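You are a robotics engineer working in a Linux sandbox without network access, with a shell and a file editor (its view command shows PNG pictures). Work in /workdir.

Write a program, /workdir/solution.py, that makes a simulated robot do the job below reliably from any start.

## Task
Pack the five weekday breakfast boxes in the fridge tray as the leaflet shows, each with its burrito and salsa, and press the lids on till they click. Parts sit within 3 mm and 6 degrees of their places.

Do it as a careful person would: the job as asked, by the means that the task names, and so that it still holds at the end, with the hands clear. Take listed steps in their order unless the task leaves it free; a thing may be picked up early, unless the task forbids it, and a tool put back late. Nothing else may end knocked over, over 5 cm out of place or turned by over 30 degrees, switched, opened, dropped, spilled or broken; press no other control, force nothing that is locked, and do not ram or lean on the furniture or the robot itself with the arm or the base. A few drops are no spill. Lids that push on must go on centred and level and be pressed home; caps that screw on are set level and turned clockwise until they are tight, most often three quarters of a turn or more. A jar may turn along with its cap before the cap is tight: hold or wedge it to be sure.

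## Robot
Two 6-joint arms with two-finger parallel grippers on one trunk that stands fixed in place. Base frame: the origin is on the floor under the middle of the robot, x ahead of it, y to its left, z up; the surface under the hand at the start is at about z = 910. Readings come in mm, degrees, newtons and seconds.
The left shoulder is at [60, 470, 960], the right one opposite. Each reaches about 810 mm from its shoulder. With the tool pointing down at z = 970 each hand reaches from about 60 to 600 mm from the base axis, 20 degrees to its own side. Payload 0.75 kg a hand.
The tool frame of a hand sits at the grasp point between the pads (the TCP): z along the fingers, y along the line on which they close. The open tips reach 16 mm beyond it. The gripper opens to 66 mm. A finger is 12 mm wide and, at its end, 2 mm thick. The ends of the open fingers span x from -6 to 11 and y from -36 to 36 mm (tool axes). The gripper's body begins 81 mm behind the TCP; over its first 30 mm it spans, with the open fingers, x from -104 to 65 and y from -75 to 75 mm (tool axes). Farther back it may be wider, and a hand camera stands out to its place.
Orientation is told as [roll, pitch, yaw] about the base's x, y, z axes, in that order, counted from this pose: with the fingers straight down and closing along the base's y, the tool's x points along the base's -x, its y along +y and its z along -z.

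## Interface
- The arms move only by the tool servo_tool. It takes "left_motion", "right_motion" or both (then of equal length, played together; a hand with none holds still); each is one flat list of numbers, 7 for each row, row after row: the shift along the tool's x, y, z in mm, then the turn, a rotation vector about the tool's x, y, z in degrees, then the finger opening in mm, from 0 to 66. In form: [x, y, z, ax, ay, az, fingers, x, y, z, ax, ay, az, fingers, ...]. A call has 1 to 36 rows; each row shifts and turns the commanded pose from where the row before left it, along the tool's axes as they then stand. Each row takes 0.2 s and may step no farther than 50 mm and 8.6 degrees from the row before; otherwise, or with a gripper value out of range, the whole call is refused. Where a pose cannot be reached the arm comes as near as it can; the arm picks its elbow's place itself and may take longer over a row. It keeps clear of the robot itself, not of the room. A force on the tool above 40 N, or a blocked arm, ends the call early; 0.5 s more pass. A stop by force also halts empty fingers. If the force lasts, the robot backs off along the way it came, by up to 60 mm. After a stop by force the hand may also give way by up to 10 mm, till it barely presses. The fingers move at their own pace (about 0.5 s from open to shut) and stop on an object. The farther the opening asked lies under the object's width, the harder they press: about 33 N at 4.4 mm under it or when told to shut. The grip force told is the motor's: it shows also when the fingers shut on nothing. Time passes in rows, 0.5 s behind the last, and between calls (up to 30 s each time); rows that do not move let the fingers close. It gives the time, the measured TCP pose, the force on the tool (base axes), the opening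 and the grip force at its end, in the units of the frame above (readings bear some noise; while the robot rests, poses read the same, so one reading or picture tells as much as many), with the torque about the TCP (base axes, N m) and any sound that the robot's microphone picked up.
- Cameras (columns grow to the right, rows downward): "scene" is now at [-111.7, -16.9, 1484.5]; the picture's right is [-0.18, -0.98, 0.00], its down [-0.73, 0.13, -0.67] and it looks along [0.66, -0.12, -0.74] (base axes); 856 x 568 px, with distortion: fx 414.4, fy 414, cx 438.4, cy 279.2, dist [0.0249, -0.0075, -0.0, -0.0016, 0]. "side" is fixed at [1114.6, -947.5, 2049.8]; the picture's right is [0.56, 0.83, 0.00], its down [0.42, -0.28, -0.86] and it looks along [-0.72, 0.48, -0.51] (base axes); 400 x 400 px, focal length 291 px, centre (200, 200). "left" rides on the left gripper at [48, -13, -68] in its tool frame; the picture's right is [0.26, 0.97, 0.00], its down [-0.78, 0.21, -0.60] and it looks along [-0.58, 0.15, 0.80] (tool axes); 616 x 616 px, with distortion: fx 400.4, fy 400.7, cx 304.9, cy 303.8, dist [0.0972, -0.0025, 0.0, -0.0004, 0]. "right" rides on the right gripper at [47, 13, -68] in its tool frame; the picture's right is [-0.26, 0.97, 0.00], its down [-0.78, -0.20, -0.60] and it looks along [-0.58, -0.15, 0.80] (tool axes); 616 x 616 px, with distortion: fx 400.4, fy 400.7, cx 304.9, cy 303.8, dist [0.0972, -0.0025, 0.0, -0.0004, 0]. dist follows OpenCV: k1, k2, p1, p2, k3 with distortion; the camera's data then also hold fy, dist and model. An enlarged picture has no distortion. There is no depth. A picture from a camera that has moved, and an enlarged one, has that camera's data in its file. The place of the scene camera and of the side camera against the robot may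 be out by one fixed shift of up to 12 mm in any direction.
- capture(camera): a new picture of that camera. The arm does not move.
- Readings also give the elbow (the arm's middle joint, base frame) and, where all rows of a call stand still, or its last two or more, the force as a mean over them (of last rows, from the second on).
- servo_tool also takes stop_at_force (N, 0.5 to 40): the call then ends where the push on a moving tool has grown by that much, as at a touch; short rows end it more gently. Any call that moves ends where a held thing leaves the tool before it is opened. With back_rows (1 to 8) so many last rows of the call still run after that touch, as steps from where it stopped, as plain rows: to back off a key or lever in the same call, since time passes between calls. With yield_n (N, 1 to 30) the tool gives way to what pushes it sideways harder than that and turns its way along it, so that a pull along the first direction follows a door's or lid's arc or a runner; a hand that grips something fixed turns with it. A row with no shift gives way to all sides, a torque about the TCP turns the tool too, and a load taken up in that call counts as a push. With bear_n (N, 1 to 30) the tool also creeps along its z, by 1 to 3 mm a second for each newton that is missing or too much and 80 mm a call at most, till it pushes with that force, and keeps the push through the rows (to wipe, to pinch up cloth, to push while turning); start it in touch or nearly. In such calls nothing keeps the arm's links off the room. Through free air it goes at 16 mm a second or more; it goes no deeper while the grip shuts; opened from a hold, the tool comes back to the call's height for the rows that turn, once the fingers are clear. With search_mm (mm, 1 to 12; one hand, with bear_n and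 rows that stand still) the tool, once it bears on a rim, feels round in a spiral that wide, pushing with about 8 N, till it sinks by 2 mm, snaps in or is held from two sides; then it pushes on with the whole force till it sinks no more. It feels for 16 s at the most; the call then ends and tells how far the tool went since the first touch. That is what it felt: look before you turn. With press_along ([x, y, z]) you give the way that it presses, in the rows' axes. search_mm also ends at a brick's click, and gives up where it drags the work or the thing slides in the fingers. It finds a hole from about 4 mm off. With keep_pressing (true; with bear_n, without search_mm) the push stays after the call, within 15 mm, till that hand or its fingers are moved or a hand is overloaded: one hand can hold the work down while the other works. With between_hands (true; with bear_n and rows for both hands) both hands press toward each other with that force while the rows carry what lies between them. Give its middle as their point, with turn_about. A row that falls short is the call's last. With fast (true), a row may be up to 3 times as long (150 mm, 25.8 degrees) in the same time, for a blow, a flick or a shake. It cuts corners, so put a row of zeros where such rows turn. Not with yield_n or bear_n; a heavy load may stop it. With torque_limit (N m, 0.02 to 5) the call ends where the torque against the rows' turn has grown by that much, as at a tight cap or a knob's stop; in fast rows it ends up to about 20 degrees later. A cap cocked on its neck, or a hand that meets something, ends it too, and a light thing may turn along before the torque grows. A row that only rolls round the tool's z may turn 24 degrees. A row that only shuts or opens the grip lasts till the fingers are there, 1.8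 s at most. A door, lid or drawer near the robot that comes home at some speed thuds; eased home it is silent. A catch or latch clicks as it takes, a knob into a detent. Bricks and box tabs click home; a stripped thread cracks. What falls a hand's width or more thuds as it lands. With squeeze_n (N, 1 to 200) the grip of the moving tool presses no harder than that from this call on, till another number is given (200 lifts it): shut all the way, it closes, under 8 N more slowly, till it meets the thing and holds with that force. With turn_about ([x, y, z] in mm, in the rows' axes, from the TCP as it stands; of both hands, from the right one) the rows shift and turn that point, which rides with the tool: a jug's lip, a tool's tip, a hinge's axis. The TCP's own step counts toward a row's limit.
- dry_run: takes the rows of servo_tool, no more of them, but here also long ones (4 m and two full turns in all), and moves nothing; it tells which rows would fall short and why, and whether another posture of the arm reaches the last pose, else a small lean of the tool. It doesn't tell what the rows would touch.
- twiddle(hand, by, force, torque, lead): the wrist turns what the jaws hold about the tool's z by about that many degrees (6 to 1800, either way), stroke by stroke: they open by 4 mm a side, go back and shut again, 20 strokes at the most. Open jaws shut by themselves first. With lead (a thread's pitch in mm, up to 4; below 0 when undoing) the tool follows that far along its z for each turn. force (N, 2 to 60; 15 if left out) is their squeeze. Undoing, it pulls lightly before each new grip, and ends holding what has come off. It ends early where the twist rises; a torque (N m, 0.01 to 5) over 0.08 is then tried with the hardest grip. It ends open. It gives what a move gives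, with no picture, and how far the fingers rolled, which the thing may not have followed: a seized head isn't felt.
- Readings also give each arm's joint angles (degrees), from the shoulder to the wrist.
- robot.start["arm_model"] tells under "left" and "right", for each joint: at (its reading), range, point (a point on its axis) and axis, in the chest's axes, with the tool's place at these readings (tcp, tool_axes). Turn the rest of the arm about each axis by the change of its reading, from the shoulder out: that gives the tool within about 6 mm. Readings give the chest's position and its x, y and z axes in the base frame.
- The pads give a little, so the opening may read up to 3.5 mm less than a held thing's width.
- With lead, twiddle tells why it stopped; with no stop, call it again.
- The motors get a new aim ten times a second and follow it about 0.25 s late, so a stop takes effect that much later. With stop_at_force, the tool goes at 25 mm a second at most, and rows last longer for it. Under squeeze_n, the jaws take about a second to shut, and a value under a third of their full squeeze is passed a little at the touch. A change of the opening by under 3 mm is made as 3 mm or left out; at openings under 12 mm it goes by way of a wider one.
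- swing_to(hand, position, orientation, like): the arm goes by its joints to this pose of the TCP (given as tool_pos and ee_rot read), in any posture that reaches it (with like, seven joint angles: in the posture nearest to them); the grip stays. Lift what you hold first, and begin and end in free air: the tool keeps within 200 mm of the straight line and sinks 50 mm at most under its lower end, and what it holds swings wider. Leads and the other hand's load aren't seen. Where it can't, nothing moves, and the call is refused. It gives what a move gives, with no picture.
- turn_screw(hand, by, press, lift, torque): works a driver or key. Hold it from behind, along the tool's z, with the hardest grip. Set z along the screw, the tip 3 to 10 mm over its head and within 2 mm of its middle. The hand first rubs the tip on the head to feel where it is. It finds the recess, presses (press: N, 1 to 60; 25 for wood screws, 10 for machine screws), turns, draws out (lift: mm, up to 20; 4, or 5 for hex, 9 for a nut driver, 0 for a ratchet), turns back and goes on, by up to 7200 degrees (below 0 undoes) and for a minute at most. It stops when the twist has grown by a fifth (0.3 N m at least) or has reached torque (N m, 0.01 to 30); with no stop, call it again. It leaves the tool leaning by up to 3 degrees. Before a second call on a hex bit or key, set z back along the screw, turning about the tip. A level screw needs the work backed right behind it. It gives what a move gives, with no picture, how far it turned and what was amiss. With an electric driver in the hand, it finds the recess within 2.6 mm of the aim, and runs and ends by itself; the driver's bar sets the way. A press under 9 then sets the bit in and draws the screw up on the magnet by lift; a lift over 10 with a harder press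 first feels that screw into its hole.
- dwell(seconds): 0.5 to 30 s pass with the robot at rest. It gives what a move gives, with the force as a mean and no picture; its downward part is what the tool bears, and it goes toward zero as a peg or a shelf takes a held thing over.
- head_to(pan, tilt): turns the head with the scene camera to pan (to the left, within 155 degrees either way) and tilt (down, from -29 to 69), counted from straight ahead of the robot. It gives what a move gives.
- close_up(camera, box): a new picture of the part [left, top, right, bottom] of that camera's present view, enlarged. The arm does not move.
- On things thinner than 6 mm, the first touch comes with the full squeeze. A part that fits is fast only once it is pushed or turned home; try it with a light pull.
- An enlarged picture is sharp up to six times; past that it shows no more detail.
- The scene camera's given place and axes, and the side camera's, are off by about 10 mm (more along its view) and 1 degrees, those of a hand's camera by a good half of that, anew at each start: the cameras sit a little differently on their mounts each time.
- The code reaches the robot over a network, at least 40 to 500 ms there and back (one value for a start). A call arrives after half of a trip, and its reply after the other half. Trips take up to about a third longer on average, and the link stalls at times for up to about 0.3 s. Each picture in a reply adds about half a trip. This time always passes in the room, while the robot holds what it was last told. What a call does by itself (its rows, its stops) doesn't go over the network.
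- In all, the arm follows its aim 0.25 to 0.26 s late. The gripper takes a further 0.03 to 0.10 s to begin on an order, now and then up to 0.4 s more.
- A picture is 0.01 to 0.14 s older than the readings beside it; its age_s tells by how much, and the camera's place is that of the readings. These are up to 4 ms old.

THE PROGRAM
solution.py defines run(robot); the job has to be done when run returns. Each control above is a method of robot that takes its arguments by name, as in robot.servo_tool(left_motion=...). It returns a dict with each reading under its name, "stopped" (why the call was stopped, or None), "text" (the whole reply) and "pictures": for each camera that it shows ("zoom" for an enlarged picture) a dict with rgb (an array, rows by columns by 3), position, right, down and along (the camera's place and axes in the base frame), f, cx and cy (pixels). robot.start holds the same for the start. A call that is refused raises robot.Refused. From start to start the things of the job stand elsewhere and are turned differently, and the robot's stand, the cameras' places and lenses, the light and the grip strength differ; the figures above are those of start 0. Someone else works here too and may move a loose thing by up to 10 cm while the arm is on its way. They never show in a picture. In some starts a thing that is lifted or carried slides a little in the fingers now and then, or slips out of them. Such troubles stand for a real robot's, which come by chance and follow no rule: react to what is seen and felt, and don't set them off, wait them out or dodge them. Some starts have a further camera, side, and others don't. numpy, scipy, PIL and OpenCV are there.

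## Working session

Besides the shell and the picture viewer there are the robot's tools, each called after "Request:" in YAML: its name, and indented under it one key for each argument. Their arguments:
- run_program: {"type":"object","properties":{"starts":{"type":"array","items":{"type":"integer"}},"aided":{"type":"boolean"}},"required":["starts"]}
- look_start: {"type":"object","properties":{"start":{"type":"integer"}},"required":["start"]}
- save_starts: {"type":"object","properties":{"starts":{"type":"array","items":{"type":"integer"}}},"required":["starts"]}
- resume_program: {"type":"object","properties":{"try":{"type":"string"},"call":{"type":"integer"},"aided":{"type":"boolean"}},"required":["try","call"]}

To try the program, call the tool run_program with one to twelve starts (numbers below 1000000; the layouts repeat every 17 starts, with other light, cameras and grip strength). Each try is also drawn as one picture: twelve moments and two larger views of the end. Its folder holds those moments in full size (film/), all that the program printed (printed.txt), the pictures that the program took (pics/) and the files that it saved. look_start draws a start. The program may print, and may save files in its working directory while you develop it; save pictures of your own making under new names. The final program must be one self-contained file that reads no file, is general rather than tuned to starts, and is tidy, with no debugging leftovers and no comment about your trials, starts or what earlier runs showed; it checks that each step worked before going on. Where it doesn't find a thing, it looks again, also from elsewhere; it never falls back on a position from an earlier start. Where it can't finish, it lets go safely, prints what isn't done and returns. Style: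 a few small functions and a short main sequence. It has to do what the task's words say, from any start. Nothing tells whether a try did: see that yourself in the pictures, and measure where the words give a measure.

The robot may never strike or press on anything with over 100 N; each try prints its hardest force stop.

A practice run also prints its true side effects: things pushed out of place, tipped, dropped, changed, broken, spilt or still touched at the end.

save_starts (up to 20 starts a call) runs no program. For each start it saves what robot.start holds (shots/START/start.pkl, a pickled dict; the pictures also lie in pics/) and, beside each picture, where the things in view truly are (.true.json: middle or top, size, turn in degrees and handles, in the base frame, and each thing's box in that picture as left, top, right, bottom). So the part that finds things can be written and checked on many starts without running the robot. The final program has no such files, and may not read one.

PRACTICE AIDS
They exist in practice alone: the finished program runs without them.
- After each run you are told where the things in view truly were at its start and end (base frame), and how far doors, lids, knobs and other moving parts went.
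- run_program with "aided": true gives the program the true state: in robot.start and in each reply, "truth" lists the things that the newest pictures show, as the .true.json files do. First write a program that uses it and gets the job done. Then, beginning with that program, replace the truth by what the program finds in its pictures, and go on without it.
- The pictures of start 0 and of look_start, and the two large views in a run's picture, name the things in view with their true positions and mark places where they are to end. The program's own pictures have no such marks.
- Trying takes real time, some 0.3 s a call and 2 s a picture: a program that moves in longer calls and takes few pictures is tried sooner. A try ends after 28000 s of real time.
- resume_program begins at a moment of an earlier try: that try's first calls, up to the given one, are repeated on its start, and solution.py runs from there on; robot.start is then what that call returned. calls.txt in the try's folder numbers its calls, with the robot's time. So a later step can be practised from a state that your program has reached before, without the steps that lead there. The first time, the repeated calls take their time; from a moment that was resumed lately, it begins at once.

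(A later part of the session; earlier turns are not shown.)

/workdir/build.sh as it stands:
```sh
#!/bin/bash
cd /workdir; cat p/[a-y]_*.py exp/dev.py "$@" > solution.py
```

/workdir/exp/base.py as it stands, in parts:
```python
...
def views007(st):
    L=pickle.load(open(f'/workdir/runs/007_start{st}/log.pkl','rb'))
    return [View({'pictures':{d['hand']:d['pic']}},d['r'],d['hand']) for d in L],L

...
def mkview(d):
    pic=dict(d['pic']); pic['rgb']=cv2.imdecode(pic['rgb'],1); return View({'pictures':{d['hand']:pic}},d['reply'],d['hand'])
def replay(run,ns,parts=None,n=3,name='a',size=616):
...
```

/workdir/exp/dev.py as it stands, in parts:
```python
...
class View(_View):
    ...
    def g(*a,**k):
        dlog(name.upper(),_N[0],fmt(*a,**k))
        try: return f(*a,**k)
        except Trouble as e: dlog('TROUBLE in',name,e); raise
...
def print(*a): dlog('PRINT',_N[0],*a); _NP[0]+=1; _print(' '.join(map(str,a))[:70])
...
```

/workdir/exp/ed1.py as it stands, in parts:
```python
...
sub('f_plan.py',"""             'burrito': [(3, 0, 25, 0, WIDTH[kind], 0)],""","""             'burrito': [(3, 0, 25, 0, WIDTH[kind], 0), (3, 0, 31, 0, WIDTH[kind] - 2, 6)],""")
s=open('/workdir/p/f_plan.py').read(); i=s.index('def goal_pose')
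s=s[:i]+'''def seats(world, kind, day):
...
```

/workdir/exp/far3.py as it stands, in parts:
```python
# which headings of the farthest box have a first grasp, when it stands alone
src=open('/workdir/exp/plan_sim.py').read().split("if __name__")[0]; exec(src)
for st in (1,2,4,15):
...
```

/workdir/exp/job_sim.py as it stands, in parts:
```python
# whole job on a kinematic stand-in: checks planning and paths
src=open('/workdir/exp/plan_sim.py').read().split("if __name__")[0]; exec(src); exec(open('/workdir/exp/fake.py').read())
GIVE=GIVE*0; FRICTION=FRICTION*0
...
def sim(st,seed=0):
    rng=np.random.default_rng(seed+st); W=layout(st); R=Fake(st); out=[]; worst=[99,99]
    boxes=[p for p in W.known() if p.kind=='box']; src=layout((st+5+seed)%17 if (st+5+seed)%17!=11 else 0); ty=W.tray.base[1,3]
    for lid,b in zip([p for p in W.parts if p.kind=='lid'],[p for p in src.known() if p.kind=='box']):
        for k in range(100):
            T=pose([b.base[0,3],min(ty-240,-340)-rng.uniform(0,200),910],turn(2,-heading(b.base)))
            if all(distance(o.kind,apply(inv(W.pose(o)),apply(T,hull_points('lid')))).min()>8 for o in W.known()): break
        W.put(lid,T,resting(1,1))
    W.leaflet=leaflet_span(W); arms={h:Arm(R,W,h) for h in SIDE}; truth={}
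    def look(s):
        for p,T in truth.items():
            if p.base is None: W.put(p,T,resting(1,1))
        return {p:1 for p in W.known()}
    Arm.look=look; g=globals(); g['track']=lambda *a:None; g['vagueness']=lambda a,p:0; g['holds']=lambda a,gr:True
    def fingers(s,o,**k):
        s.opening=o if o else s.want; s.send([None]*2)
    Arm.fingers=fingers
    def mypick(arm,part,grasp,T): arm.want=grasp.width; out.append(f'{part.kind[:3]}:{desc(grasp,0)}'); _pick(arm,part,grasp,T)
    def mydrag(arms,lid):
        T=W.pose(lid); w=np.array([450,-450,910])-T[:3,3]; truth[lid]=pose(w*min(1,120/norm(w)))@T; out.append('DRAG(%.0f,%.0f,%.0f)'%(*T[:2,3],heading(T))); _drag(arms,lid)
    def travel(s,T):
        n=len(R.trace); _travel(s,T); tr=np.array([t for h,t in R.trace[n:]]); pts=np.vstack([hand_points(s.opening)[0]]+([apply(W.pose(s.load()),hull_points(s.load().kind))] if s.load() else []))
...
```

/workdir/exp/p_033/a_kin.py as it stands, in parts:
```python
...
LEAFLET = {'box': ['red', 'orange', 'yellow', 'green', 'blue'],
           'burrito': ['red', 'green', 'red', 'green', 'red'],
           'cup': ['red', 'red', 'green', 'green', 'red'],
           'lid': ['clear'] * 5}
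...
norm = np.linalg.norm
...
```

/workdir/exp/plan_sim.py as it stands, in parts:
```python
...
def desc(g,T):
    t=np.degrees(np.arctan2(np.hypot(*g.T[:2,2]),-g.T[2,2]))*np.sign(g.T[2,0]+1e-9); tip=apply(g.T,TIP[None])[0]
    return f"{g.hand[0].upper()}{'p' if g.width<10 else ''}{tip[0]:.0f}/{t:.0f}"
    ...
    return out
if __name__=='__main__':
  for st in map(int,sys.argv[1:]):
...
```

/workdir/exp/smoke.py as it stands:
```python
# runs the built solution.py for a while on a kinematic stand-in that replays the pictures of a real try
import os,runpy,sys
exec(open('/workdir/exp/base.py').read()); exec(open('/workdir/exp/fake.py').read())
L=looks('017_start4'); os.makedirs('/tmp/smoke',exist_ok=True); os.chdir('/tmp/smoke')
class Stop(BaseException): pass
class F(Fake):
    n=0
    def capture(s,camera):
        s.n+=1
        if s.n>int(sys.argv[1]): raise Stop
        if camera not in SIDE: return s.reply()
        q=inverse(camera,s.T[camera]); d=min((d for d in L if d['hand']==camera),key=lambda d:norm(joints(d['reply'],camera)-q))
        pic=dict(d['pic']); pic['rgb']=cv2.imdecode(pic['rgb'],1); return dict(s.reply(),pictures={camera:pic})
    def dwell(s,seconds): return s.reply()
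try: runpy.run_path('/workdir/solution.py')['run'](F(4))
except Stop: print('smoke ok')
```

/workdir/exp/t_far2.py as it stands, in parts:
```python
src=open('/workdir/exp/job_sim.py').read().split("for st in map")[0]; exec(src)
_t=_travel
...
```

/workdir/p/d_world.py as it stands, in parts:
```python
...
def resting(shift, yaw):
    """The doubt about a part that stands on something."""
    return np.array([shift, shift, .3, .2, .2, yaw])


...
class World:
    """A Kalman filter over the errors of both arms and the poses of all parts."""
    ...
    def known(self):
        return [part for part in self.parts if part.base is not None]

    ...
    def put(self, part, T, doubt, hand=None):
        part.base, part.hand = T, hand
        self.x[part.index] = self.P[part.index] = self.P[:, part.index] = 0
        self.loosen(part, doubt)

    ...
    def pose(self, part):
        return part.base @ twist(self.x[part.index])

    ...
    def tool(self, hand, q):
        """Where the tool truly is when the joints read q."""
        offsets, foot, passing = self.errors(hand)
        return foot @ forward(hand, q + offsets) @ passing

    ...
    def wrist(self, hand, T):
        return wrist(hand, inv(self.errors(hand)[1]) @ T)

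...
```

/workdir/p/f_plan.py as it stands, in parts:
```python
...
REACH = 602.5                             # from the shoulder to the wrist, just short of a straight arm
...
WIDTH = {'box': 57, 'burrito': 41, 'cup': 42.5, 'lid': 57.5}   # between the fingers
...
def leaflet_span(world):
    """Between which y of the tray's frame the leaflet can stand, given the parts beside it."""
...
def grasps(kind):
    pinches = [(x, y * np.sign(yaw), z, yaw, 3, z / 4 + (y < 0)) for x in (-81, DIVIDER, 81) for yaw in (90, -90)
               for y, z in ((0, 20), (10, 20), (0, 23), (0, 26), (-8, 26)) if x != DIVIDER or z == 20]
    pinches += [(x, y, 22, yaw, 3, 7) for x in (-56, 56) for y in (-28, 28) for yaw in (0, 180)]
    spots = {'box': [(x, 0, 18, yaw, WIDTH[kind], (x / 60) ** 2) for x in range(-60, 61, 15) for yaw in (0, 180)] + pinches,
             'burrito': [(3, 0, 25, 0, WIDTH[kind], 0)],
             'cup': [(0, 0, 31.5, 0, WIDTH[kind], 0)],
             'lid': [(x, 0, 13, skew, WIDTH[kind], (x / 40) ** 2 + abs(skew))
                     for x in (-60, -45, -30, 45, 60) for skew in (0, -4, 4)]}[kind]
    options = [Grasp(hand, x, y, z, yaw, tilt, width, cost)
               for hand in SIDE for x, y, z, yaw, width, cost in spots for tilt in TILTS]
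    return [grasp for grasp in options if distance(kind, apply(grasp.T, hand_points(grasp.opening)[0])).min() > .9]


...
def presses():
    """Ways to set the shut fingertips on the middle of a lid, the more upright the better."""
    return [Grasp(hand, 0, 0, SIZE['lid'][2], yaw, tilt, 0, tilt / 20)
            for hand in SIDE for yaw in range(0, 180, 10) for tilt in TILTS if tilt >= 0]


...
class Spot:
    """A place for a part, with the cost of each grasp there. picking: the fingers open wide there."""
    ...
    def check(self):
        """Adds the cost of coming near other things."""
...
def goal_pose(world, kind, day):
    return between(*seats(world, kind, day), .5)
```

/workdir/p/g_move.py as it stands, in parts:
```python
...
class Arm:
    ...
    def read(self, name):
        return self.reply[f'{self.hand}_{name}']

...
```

```bash
cd /workdir; sed -i "s/View({'pictures':{d\['hand'\]:pic}},d\['reply'\]/View(pic,d['reply']/; s/View({'pictures':{d\['hand'\]:d\['pic'\]}},d\['r'\]/View(d['pic'],d['r']/" exp/base.py
python3 - <<'E'
f='exp/job_sim.py'; s=open(f).read()
s=s.replace("w=np.array([450,-450,910])-T[:3,3]; truth[lid]=pose(w*min(1,120/norm(w)))@T","w=np.array([450,450*np.sign(T[1,3]),910])-T[:3,3]; truth[lid]=pose(w*min(1,(120 if lid.kind=='lid' else 70)/norm(w)))@T")
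s=s.replace("    W.leaflet=leaflet_span(W); arms=","    for p in W.known(): p.base=pose([float(os.environ.get('SHIFT',0)),0,0])@p.base\n    W.leaflet=leaflet_span(W); arms=").replace("src=open(","import os\nsrc=open(",1)
s=s.replace("s.opening=o if o else s.want;","s.opening=o if o else getattr(s,'want',3);")
s=s.replace("def mydrag(arms,lid):\n","def mydrag(arms,lid):\n        for a in arms.values(): a.want=3\n")
open(f,'w').write(s)
E
./build.sh && python3 exp/smoke.py 30; (SHIFT=9 python3 exp/job_sim.py 0 15 2 4 9 1 3 5 6 > /tmp/a.txt 2>&1 &  SHIFT=-6 python3 exp/job_sim.py 1 0 7 8 10 12 13 14 16 > /tmp/b.txt 2>&1; wait); cat /tmp/a.txt /tmp/b.txt
```

```text
smoke ok
15 box:L-15/41 box:Rp-31/41 box:L45/35 box:R-60/35 box:Lp81/41 box:L-60/35 box:L-15/35 DRAG(821,255,-77) box:Lp-81/41 box:Lp-81/41 bur:R3/28 bur:R3/35 bur:R3/46 bur:L3/28 bur:L3/55 bur:L3/41 cup:R0/51 cup:R0/41 cup:R0/35 cup:R0/35 cup:R0/28 lid:R-30/28 lid:L-30/35 lid:R-60/46 lid:R45/46 lid:R-30/28 DRAG(776,-409,-35) lid:R-30/28 T=1306 clear 4 cpu 33
2 box:L-60/46 box:R-60/41 box:L45/35 box:R-45/35 box:Lp81/35 box:Lp-81/51 box:L-60/35 box:L-15/35 bur:R3/28 bur:R3/28 bur:R3/41 bur:R3/55 bur:L3/41 cup:R0/51 cup:R0/35 cup:R0/35 cup:R0/35 cup:R0/28 lid:R-30/28 lid:L-30/35 lid:R-30/51 lid:R-30/35 lid:R-30/28 lid:R-60/46 CLOSE-1[25/79 [92, 32, 133] at [717, -341, 1037]] T=1125 clear -1 cpu 25
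4 box:L30/41 box:R-45/41 box:L45/35 box:R-60/35 box:L60/51 CLOSE-10[4/80 [76, -29, 141] at [880, 220, 1020]] box:R-30/35 box:Lp-31/35 box:L-60/35 box:L-15/35 bur:L3/41 bur:L3/55 bur:R3/41 bur:R3/28 bur:R3/28 cup:R0/51 cup:R0/41 cup:R0/35 cup:R0/35 CLOSE3[65/69 [7, -3, 61] at [535, -172, 964]] cup:R0/28 lid:R-30/28 lid:L-30/35 lid:R-60/46 lid:R-30/35 lid:R-30/28 lid:R-30/46 T=1222 clear -10 cpu 25
9 box:L-45/46 box:R-45/51 box:L45/35 box:R-60/35 box:Lp81/35 box:Lp-81/51 box:L-60/35 box:L-15/35 bur:R3/20 bur:R3/35 bur:R3/46 bur:L3/46 cup:R0/51 cup:R0/35 cup:R0/35 cup:R0/28 lid:R45/41 lid:L-30/35 lid:R-30/35 lid:R-30/41 lid:R-30/28 NOT DONE green burrito NOT DONE red cup NOT DONE clear lid T=972 clear 4 cpu 22
1 box:Lp81/35 box:R-30/35 box:Lp-81/41 box:Lp-56/41 CLOSE1[4/46 [89, 56, 129] at [869, 279, 1020]] box:Lp-31/41 box:L0/28 bur:R3/35 bur:R3/41 bur:L3/55 bur:L3/35 bur:L3/28 cup:L0/41 cup:R0/55 cup:R0/41 cup:R0/35 cup:R0/35 lid:R-30/28 lid:L-30/28 lid:R-45/46 lid:L-30/35 lid:R-60/51 lid:R-30/35 DRAG(734,-530,-97) lid:R45/41 T=1090 clear 1 cpu 22
3 box:L15/41 box:R-30/41 box:L30/46 box:R-30/35 box:Lp-81/51 box:Lp-31/35 box:L-60/35 box:L-15/35 bur:R3/20 bur:R3/28 bur:R3/46 bur:L3/55 bur:L3/41 cup:R0/51 cup:R0/41 cup:R0/35 cup:R0/35 cup:R0/28 lid:R-30/28 lid:L-30/35 lid:R-30/51 lid:R-30/35 lid:R-30/28 DRAG(799,-359,-119) lid:R-30/35 T=1167 clear 4 cpu 27
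5 box:L15/28 box:R-45/51 box:L45/35 box:R-30/35 box:Lp81/46 box:Lp-81/46 box:L-45/35 box:L0/35 bur:R3/28 bur:R3/35 bur:R3/51 bur:L3/28 bur:L3/51 bur:L3/35 cup:R0/55 cup:R0/41 cup:R0/35 cup:R0/35 cup:R0/28 lid:R-30/28 lid:L-30/35 lid:R-45/51 lid:R-30/35 lid:R-30/28 DRAG(723,-443,-98) lid:R-30/28 T=1193 clear 4 cpu 28
6 box:L30/41 box:R-45/35 box:L45/35 box:R-45/35 box:L60/46 box:R-30/35 box:Lp-81/51 box:L-15/35 bur:R3/20 bur:R3/28 bur:R3/41 bur:L3/20 bur:L3/55 bur:L3/41 cup:R0/51 cup:R0/35 cup:R0/35 cup:R0/28 CLOSE3[15/19 [12, -8, 60] at [533, -185, 964]] cup:R0/28 lid:R45/41 lid:L-30/35 lid:R-45/46 lid:R-30/35 lid:R-30/28 DRAG(743,-475,-99) lid:R-30/35 T=1215 clear 3 cpu 30
0 box:L-15/41 box:R-45/35 box:L30/35 box:R-45/35 box:Lp81/41 box:R-15/35 box:L-60/35 box:L0/35 bur:R3/10 bur:R3/28 bur:R3/41 bur:L3/55 bur:L3/35 cup:R0/51 cup:R0/35 cup:R0/35 cup:R0/28 cup:R0/28 lid:R-30/28 lid:L-30/35 lid:R-45/46 lid:R-30/35 lid:R-30/35 DRAG(719,-369,-97) lid:R-30/28 T=1175 clear 5 cpu 23
7 box:L30/35 box:R-30/35 box:L45/35 box:R-30/35 box:L-60/35 box:Rp-31/35 box:L-60/35 box:L-15/35 bur:R3/28 bur:R3/28 bur:R3/41 bur:L3/55 bur:L3/41 cup:R0/51 cup:R0/35 cup:R0/35 cup:R0/28 cup:R0/28 lid:R60/41 lid:L-30/35 lid:R-45/46 lid:R-30/35 lid:R-30/28 DRAG(789,-498,-103) lid:R45/51 T=1145 clear 5 cpu 23
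8 box:L30/41 box:R-30/35 box:Lp-81/41 box:Lp81/41 box:L-30/35 box:Lp-81/28 box:L0/28 bur:R3/28 bur:R3/51 bur:L3/28 bur:L3/51 bur:L3/35 bur:L3/28 cup:L0/35 cup:L0/51 cup:L0/35 cup:R0/35 cup:R0/35 lid:R45/35 lid:L-30/28 lid:R-30/28 lid:L-30/35 lid:R-60/51 lid:R-30/35 lid:R-30/28 T=1165 clear 3 cpu 24
10 box:L-15/35 box:R-45/41 box:L30/35 box:R-45/35 box:Lp81/35 box:R-15/35 box:L-60/35 box:L0/35 bur:R3/20 bur:R3/28 bur:R3/41 bur:L3/20 bur:L3/55 bur:L3/35 cup:R0/51 cup:R0/35 cup:R0/35 cup:R0/28 cup:R0/28 lid:R-30/28 lid:L-30/35 lid:R-45/46 lid:R-30/35 lid:R-30/35 lid:R-30/28 T=1214 clear 4 cpu 24
12 box:L15/41 box:R-30/35 box:Lp-81/41 box:Lp81/41 box:L-30/35 box:L0/35 box:L0/28 bur:R3/28 bur:R3/51 bur:L3/20 bur:L3/51 bur:L3/35 bur:L3/28 cup:L0/35 cup:L0/46 cup:R0/41 cup:R0/35 cup:R0/35 lid:R-45/35 lid:L-30/28 lid:R-30/28 lid:L-30/28 lid:R-60/51 lid:R-30/35 DRAG(699,-511,-104) lid:R-30/28 T=1273 clear 4 cpu 25
13 box:L15/35 box:R-45/41 box:Lp-81/41 box:Lp81/41 box:L-15/35 box:Lp-81/35 box:L0/35 box:L0/28 bur:R3/28 bur:R3/51 bur:L3/41 bur:L3/28 bur:L3/28 cup:L0/41 cup:L0/51 cup:L0/35 cup:R0/35 cup:R0/35 lid:R45/41 lid:L-30/28 lid:R-30/28 lid:L-30/28 lid:R-30/28 lid:L-30/35 lid:R-45/46 CLOSE-0[4/28 [82, -32, 122] at [870, -499, 1023]] lid:R-30/35 T=1269 clear -0 cpu 34
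14 box:L-30/41 box:R-45/35 box:L30/35 box:R-45/35 box:Lp-81/46 box:L-60/35 box:L0/35 bur:R3/20 bur:R3/28 bur:R3/41 bur:L3/55 bur:L3/35 cup:R0/51 cup:R0/35 cup:R0/35 cup:R0/28 cup:R0/28 lid:R-30/28 lid:L-30/35 lid:R-60/46 lid:R-30/35 lid:R-30/28 DRAG(761,-409,-35) lid:R-30/28 T=1020 clear 4 cpu 24
16 box:L15/35 box:R-45/35 box:L30/41 box:R-15/35 box:L-45/35 box:Lp-81/46 box:L-60/35 box:L0/35 bur:R3/20 bur:R3/28 bur:R3/41 bur:L3/55 bur:L3/35 cup:R0/51 cup:R0/35 cup:R0/35 cup:R0/28 cup:R0/28 lid:R-30/28 lid:L-30/35 lid:R-30/46 lid:R-30/35 lid:R-30/28 DRAG(767,-414,136) lid:R-30/28 T=1103 clear 4 cpu 27
```

```bash
cd /workdir; cat > exp/mid.py <<'E'
# the cheapest way to set each kind down at a pocket, over the pocket's y, with the tray far off
src=open('/workdir/exp/plan_sim.py').read().split("if __name__")[0]; exec(src)
for X in (558,568):
  for kind in LEAFLET:
    out=[]
    for y in (0,10,20,35,50,70):
        W=World(); W.put(W.tray,pose([X,y,910]),resting(1,1))
        for k in list(LEAFLET)[:list(LEAFLET).index(kind)+1]:
            for d in range(5):
                if k==kind and d==2: continue
                p=[p for p in W.parts if p.kind==k and p.hue==LEAFLET[k][d] and p.base is None][0]; W.put(p,goal_pose(W,k,d),resting(1,1)); p.day=d
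        p=[p for p in W.parts if p.kind==kind and p.base is None][0]; G=grasps(kind)
        s=Spot(W,p,goal_pose(W,kind,2),G,False).check(); c=s.costs.min(0)+[g.cost for g in G]; i=c.argmin()
        out.append('%-10s c%3.0f s%3.0f'%(desc(G[i],0),c[i],REACH-norm(W.wrist(G[i].hand,s.tool(i)))) if c[i]<np.inf else 'none'+' '*16)
        if kind=='lid':
            W.put(p,goal_pose(W,kind,2),resting(1,1)); s=Spot(W,p,W.pose(p),presses(),False).check(); out[-1]+='/%.0f'%s.costs.min()
    print(X,'%-8s'%kind,' | '.join(out))
E
python3 exp/mid.py; grep -h "PICK.*burrito" runs/033*/log.txt | awk '{print $NF}' | sort | uniq -c | sort -rn; grep -h -A4 "PICK.*burrito" runs/033_start5[27]/log.txt | head -0; for r in 52 57 58; do awk '/PICK.*burrito/{f=1} /ADVANCE/{f=0} f' runs/033_start$r/log.txt | grep -E "PICK|load|ACCEPT|REJECT|-0.5|stroke.* [0-8].5 " | cut -c1-130; done | head -70
```

```text
558 box      L-60/46    c  2 s 36 | L-60/41    c  2 s 35 | L-45/41    c  2 s 34 | L-30/41    c  1 s 38 | L-30/41    c  1 s 49 | L-30/35    c  1 s 49
558 burrito  L3/55      c 17 s  3 | L3/55      c  8 s 10 | L3/55      c  5 s 18 | L3/55      c  4 s 30 | L3/51      c  3 s 33 | L3/46      c  2 s 36
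558 cup      L0/35      c  1 s 46 | L0/35      c  1 s 53 | L0/35      c  1 s 60 | L0/35      c  1 s 71 | L0/35      c  1 s 81 | L0/35      c  0 s 95
558 lid      L-30/55    c  3 s 33/0 | L-30/51    c  3 s 34/0 | L-30/46    c  2 s 31/0 | L-30/46    c  2 s 43/0 | L-30/41    c  1 s 43/0 | L-30/35    c  1 s 43/0
568 box      L-60/46    c  2 s 31 | L-60/46    c  2 s 40 | L-60/41    c  2 s 37 | L-45/41    c  1 s 41 | L-30/41    c  1 s 43 | L-30/35    c  1 s 43
568 burrito  none                 | L3/55      c 14 s  4 | L3/55      c  7 s 12 | L3/55      c  4 s 23 | L3/55      c  3 s 34 | L3/51      c  3 s 41
568 cup      L0/41      c  1 s 59 | L0/35      c  1 s 47 | L0/35      c  1 s 54 | L0/35      c  1 s 64 | L0/35      c  1 s 74 | L0/35      c  1 s 88
568 lid      L-30/55    c  3 s 28/0 | L-30/55    c  3 s 36/0 | L-30/51    c  3 s 36/0 | L-30/46    c  2 s 37/0 | L-30/41    c  2 s 37/0 | L-30/35    c  1 s 37/0
     14 R3/28
      9 R3/41
      6 R3/20
      6 L3/55
      6 L3/35
      4 L3/28
      3 L3/41
      2 L3/51
      1 R3/55
      1 R3/46
      1 R3/35
      1 L3/46
      1 L3/20
PICK 206 red burrito (338,31,910,4) R3/28
   stroke 210 0 1.2 n 1 [-0.  -0.5  0.   0.  -0.5  0. ] F [-1.6, -5.0, -2.6]
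   load 213 0.97/36 held [-0.  0.  0.  0. -0. -0.] op 40.3
   load 215 0.97/37 held [-0.  0.  0.  0. -0. -0.] op 40.3
   load 219 1.00/37 held [-0.  0.  0.  0. -0. -0.] op 40.3
   stroke 221 3.5 -1.1 n 2 [-0.1  0.1 -0.  -0.1  0.5  0. ] F [1.3, 1.6, -1.3]
   ACCEPT red burrito 4 [-0.2 -0.3  0.4 -0.2] [-0.6  0.4  0.  -0.2]
PICK 226 green burrito (365,-55,910,1) R3/41
   load 233 0.91/33 held [-0. -0.  0.  0.  0.  0.] op 40.0
   load 235 1.00/34 held [-0. -0.  0.  0.  0.  0.] op 40.0
   stroke 238 12 4.6 n 1 [-0.5 -0.6 -0.2 -0.5 -0.   0.2] F [-4.2, -4.5, -2.9]
   load 239 1.00/34 held [-0. -0.  0.  0.  0.  0.] op 40.0
   stroke 240 4.5 -0.5 n 1 [-1.1  0.1 -0.3 -1.1  0.1  0.3] F [-1.8, 0.4, -2.1]
   ACCEPT green burrito 3 [-0.   1.1  0.4 -0.1] [-0.7  0.8 -0.   0.1]
PICK 246 red burrito (349,114,910,4) L3/55
   load 255 0.94/32 held [-0. -0. -0. -0.  0.  0.] op 40.3
   load 257 0.94/32 held [-0. -0. -0. -0.  0.  0.] op 40.3
   load 260 0.94/32 held [-0. -0. -0. -0.  0.  0.] op 40.3
   stroke 262 6.5 0.5 n 2 [-0.6  0.   0.1 -0.6  0.1 -0.1] F [1.2, -0.1, -1.6]
   ACCEPT red burrito 2 [ 0.  -1.2  0.2 -0.2] [-0.7  0.  -0.4  0.1]
PICK 267 green burrito (365,181,910,5) L3/28
   stroke 273 0 0.0 n 2 [-0.5 -1.1  0.  -0.4 -1.1  0.2] F [1.8, -2.3, -0.7]
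   load 276 0.92/37 held [ 0. -0.  0. -0.  0. -0.] op 40.3
   load 278 0.92/37 held [ 0. -0.  0. -0.  0. -0.] op 40.3
   stroke 282 12 -3.0 n 1 [-0.3 -0.6 -0.2 -0.3 -0.5  0.2] F [-1.8, 1.8, -2.5]
   load 283 0.89/37 held [ 0. -0.  0. -0.  0. -0.] op 40.3
   stroke 284 4.5 1.4 n 1 [ 0.3  0.1 -0.2  0.3  0.1  0.2] F [1.1, -1.4, -1.2]
   ACCEPT green burrito 1 [ 0.7 -0.4  0.4  0.5] [ 0.5  0.8 -0.1  0.3]
PICK 289 red burrito (350,247,910,3) L3/28
   load 297 1.00/35 held [ 0.  0.  0.  0. -0.  0.] op 40.3
   load 299 0.92/36 held [ 0.  0.  0.  0. -0.  0.] op 40.3
   load 305 0.91/35 held [ 0.  0.  0.  0. -0.  0.] op 40.3
   stroke 306 4.5 -1.7 n 1 [-0.3 -1.1  0.  -0.3 -0.6 -0. ] F [3.1, -2.5, -1.1]
   ACCEPT red burrito 0 [ 0.6 -2.   0.2 -0.4] [ 0.1 -2.  -0.1 -0.4]
PICK 251 red burrito (370,-77,910,4) R3/20
   stroke 257 0 1.0 n 1 [ 0.2 -0.   0.   0.2 -0.   0.1] F [-1.0, -0.6, -0.5]
   load 260 0.92/36 held [ 0. -0.  0.  0. -0. -0.] op 40.3
   load 262 0.94/36 held [ 0. -0.  0.  0. -0. -0.] op 40.3
   load 265 0.97/36 held [ 0. -0.  0.  0. -0. -0.] op 40.3
   stroke 267 3.5 -1.2 n 2 [-0.4 -0.3 -0.3 -0.4 -0.3  0.3] F [6.8, 3.2, -0.6]
   result [-0.4 -0.5  0.3  0.1 -0.   0. ]
   ACCEPT red burrito 4 [ 0.  -0.1  0.7  0.4] [-0.7 -1.  -0.1 -0.3]
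PICK 272 green burrito (372,-139,910,2) R3/28
   stroke 277 0 -0.4 n 1 [-0.2 -0.7 -0.  -0.4 -0.7 -0.1] F [-0.5, -1.0, -2.1]
   load 280 1.00/35 held [ 0.  0.  0. -0. -0.  0.] op 40.3
   load 282 1.00/35 held [ 0.  0.  0. -0. -0.  0.] op 40.3
   stroke 285 12 -2.3 n 1 [-1.2 -0.4 -0.3 -1.2 -0.5  0.3] F [2.0, 0.8, -1.9]
   load 286 0.97/35 held [ 0.  0.  0. -0. -0.  0.] op 40.3
   stroke 291 3.5 -1.4 n 1 [-0.4  0.2 -0.1 -0.4  0.3  0.1] F [-0.5, -0.6, -2.1]
   ACCEPT green burrito 3 [-0.4  0.9  0.3 -0.2] [-0.5  0.1 -0.2 -0.6]
PICK 296 red burrito (345,16,910,170) R3/41
   load 304 0.97/33 held [ 0.  0.  0.  0. -0. -0.] op 40.0
   load 306 1.00/32 held [ 0.  0.  0.  0. -0. -0.] op 40.0
   load 309 1.00/33 held [ 0.  0.  0.  0. -0. -0.] op 40.0
   stroke 312 4.5 -2.2 n 3 [-0.1 -0.  -0.1 -0.1  0.4  0.1] F [5.1, 4.3, -1.5]
   ACCEPT red burrito 2 [0.1 0.8 0.3 0.3] [ 0.5  2.  -0.2  0.6]
PICK 318 green burrito (360,97,910,0) L3/28
   stroke 323 0 -0.2 n 1 [-0.6  1.5 -0.  -0.6  1.5 -0.1] F [-0.1, 1.6, -2.2]
   load 326 0.92/37 held [ 0. -0. -0.  0.  0. -0.] op 40.3
   load 329 0.95/37 held [ 0. -0. -0.  0.  0. -0.] op 40.3
   stroke 331 12 1.2 n 1 [-0.6  0.2  0.1 -0.5  0.2 -0.1] F [-0.4, 0.4, -2.4]
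   load 332 0.81/37 held [ 0. -0. -0.  0.  0. -0.] op 40.3
   stroke 333 -0.5 0.1 n 1 [-1.3  0.5  0.  -0.8  0.5 -0. ] F [-0.7, -1.1, -2.0]
PICK 338 green burrito (519,441,910,-90) L3/55
   load 347 0.94/34 held [-0. -0.  0.  0. -0.  0.] op 40.3
   load 349 0.97/34 held [-0. -0.  0.  0. -0.  0.] op 40.3
   stroke 351 12 -0.5 n 1 [ 0.  -0.2 -0.3  0.  -0.8  0.3] F [-3.5, 3.9, -3.8]
   load 352 1.00/34 held [-0. -0.  0.  0. -0.  0.] op 40.3
   stroke 354 4.5 -1.9 n 1 [-0.5 -0.1 -0.1 -0.5 -0.   0.1] F [1.7, -2.9, -0.9]
   result [-0.3 -0.3  0.2  0.1 -0.1 -0.5]
```

```bash
cd /workdir; python3 - <<'E'
f='p/f_plan.py'; s=open(f).read()
old="""             'burrito': [(3, 0, 25, 0, WIDTH[kind], 0)],
"""
new="""             'burrito': [(x, 0, 25, 0, WIDTH[kind], cost) for x, cost in ((3, 0), (-7, 1.5), (-16, 5))],
"""
assert old in s; open(f,'w').write(s.replace(old,new))
E
python3 exp/mid.py | grep burrito; SHIFT=9 python3 exp/job_sim.py 0 9 4
```

```text
558 burrito  L-7/55     c 11 s  8 | L-7/55     c  7 s 16 | L3/55      c  5 s 18 | L3/55      c  4 s 30 | L3/51      c  3 s 33 | L3/46      c  2 s 36
568 burrito  L-16/55    c 15 s  8 | L-7/55     c 10 s 10 | L-7/55     c  7 s 18 | L3/55      c  4 s 23 | L3/55      c  3 s 34 | L3/51      c  3 s 41
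9 box:L-45/46 box:R-45/51 box:L45/35 box:R-60/35 box:Lp81/35 box:Lp-81/51 box:L-60/35 box:L-15/35 bur:R3/20 bur:R3/35 bur:R3/46 bur:L3/28 bur:L-16/55 bur:L3/46 cup:R0/51 cup:R0/41 cup:R0/35 cup:R0/35 cup:R0/28 lid:R45/41 lid:L-30/35 lid:R-60/46 lid:R-30/41 lid:R-30/28 lid:R-30/28 T=1186 clear 4 cpu 27
4 box:L30/41 box:R-45/41 box:L45/35 box:R-60/35 box:L60/51 CLOSE-10[4/80 [76, -29, 141] at [880, 220, 1020]] box:R-30/35 box:Lp-31/35 box:L-60/35 box:L-15/35 bur:L3/41 bur:L3/55 bur:R3/41 bur:R3/28 bur:R3/28 cup:R0/51 cup:R0/41 cup:R0/35 cup:R0/35 CLOSE3[65/69 [7, -3, 61] at [535, -172, 964]] cup:R0/28 lid:R-30/28 lid:L-30/35 lid:R-60/46 lid:R-30/35 lid:R-30/28 lid:R-30/46 T=1222 clear -10 cpu 26
```

```bash
cd /workdir; cat > exp/force_tug.py <<'E'

_plan=plan
def plan(world,part,goal,**k):
    if part.kind=='box' and part.tries==0 and world.pose(part)[0,3]>770: return np.inf,None,None,None
    return _plan(world,part,goal,**k)
E
./build.sh exp/force_tug.py && python3 exp/smoke.py 30
```

```text
smoke ok
```

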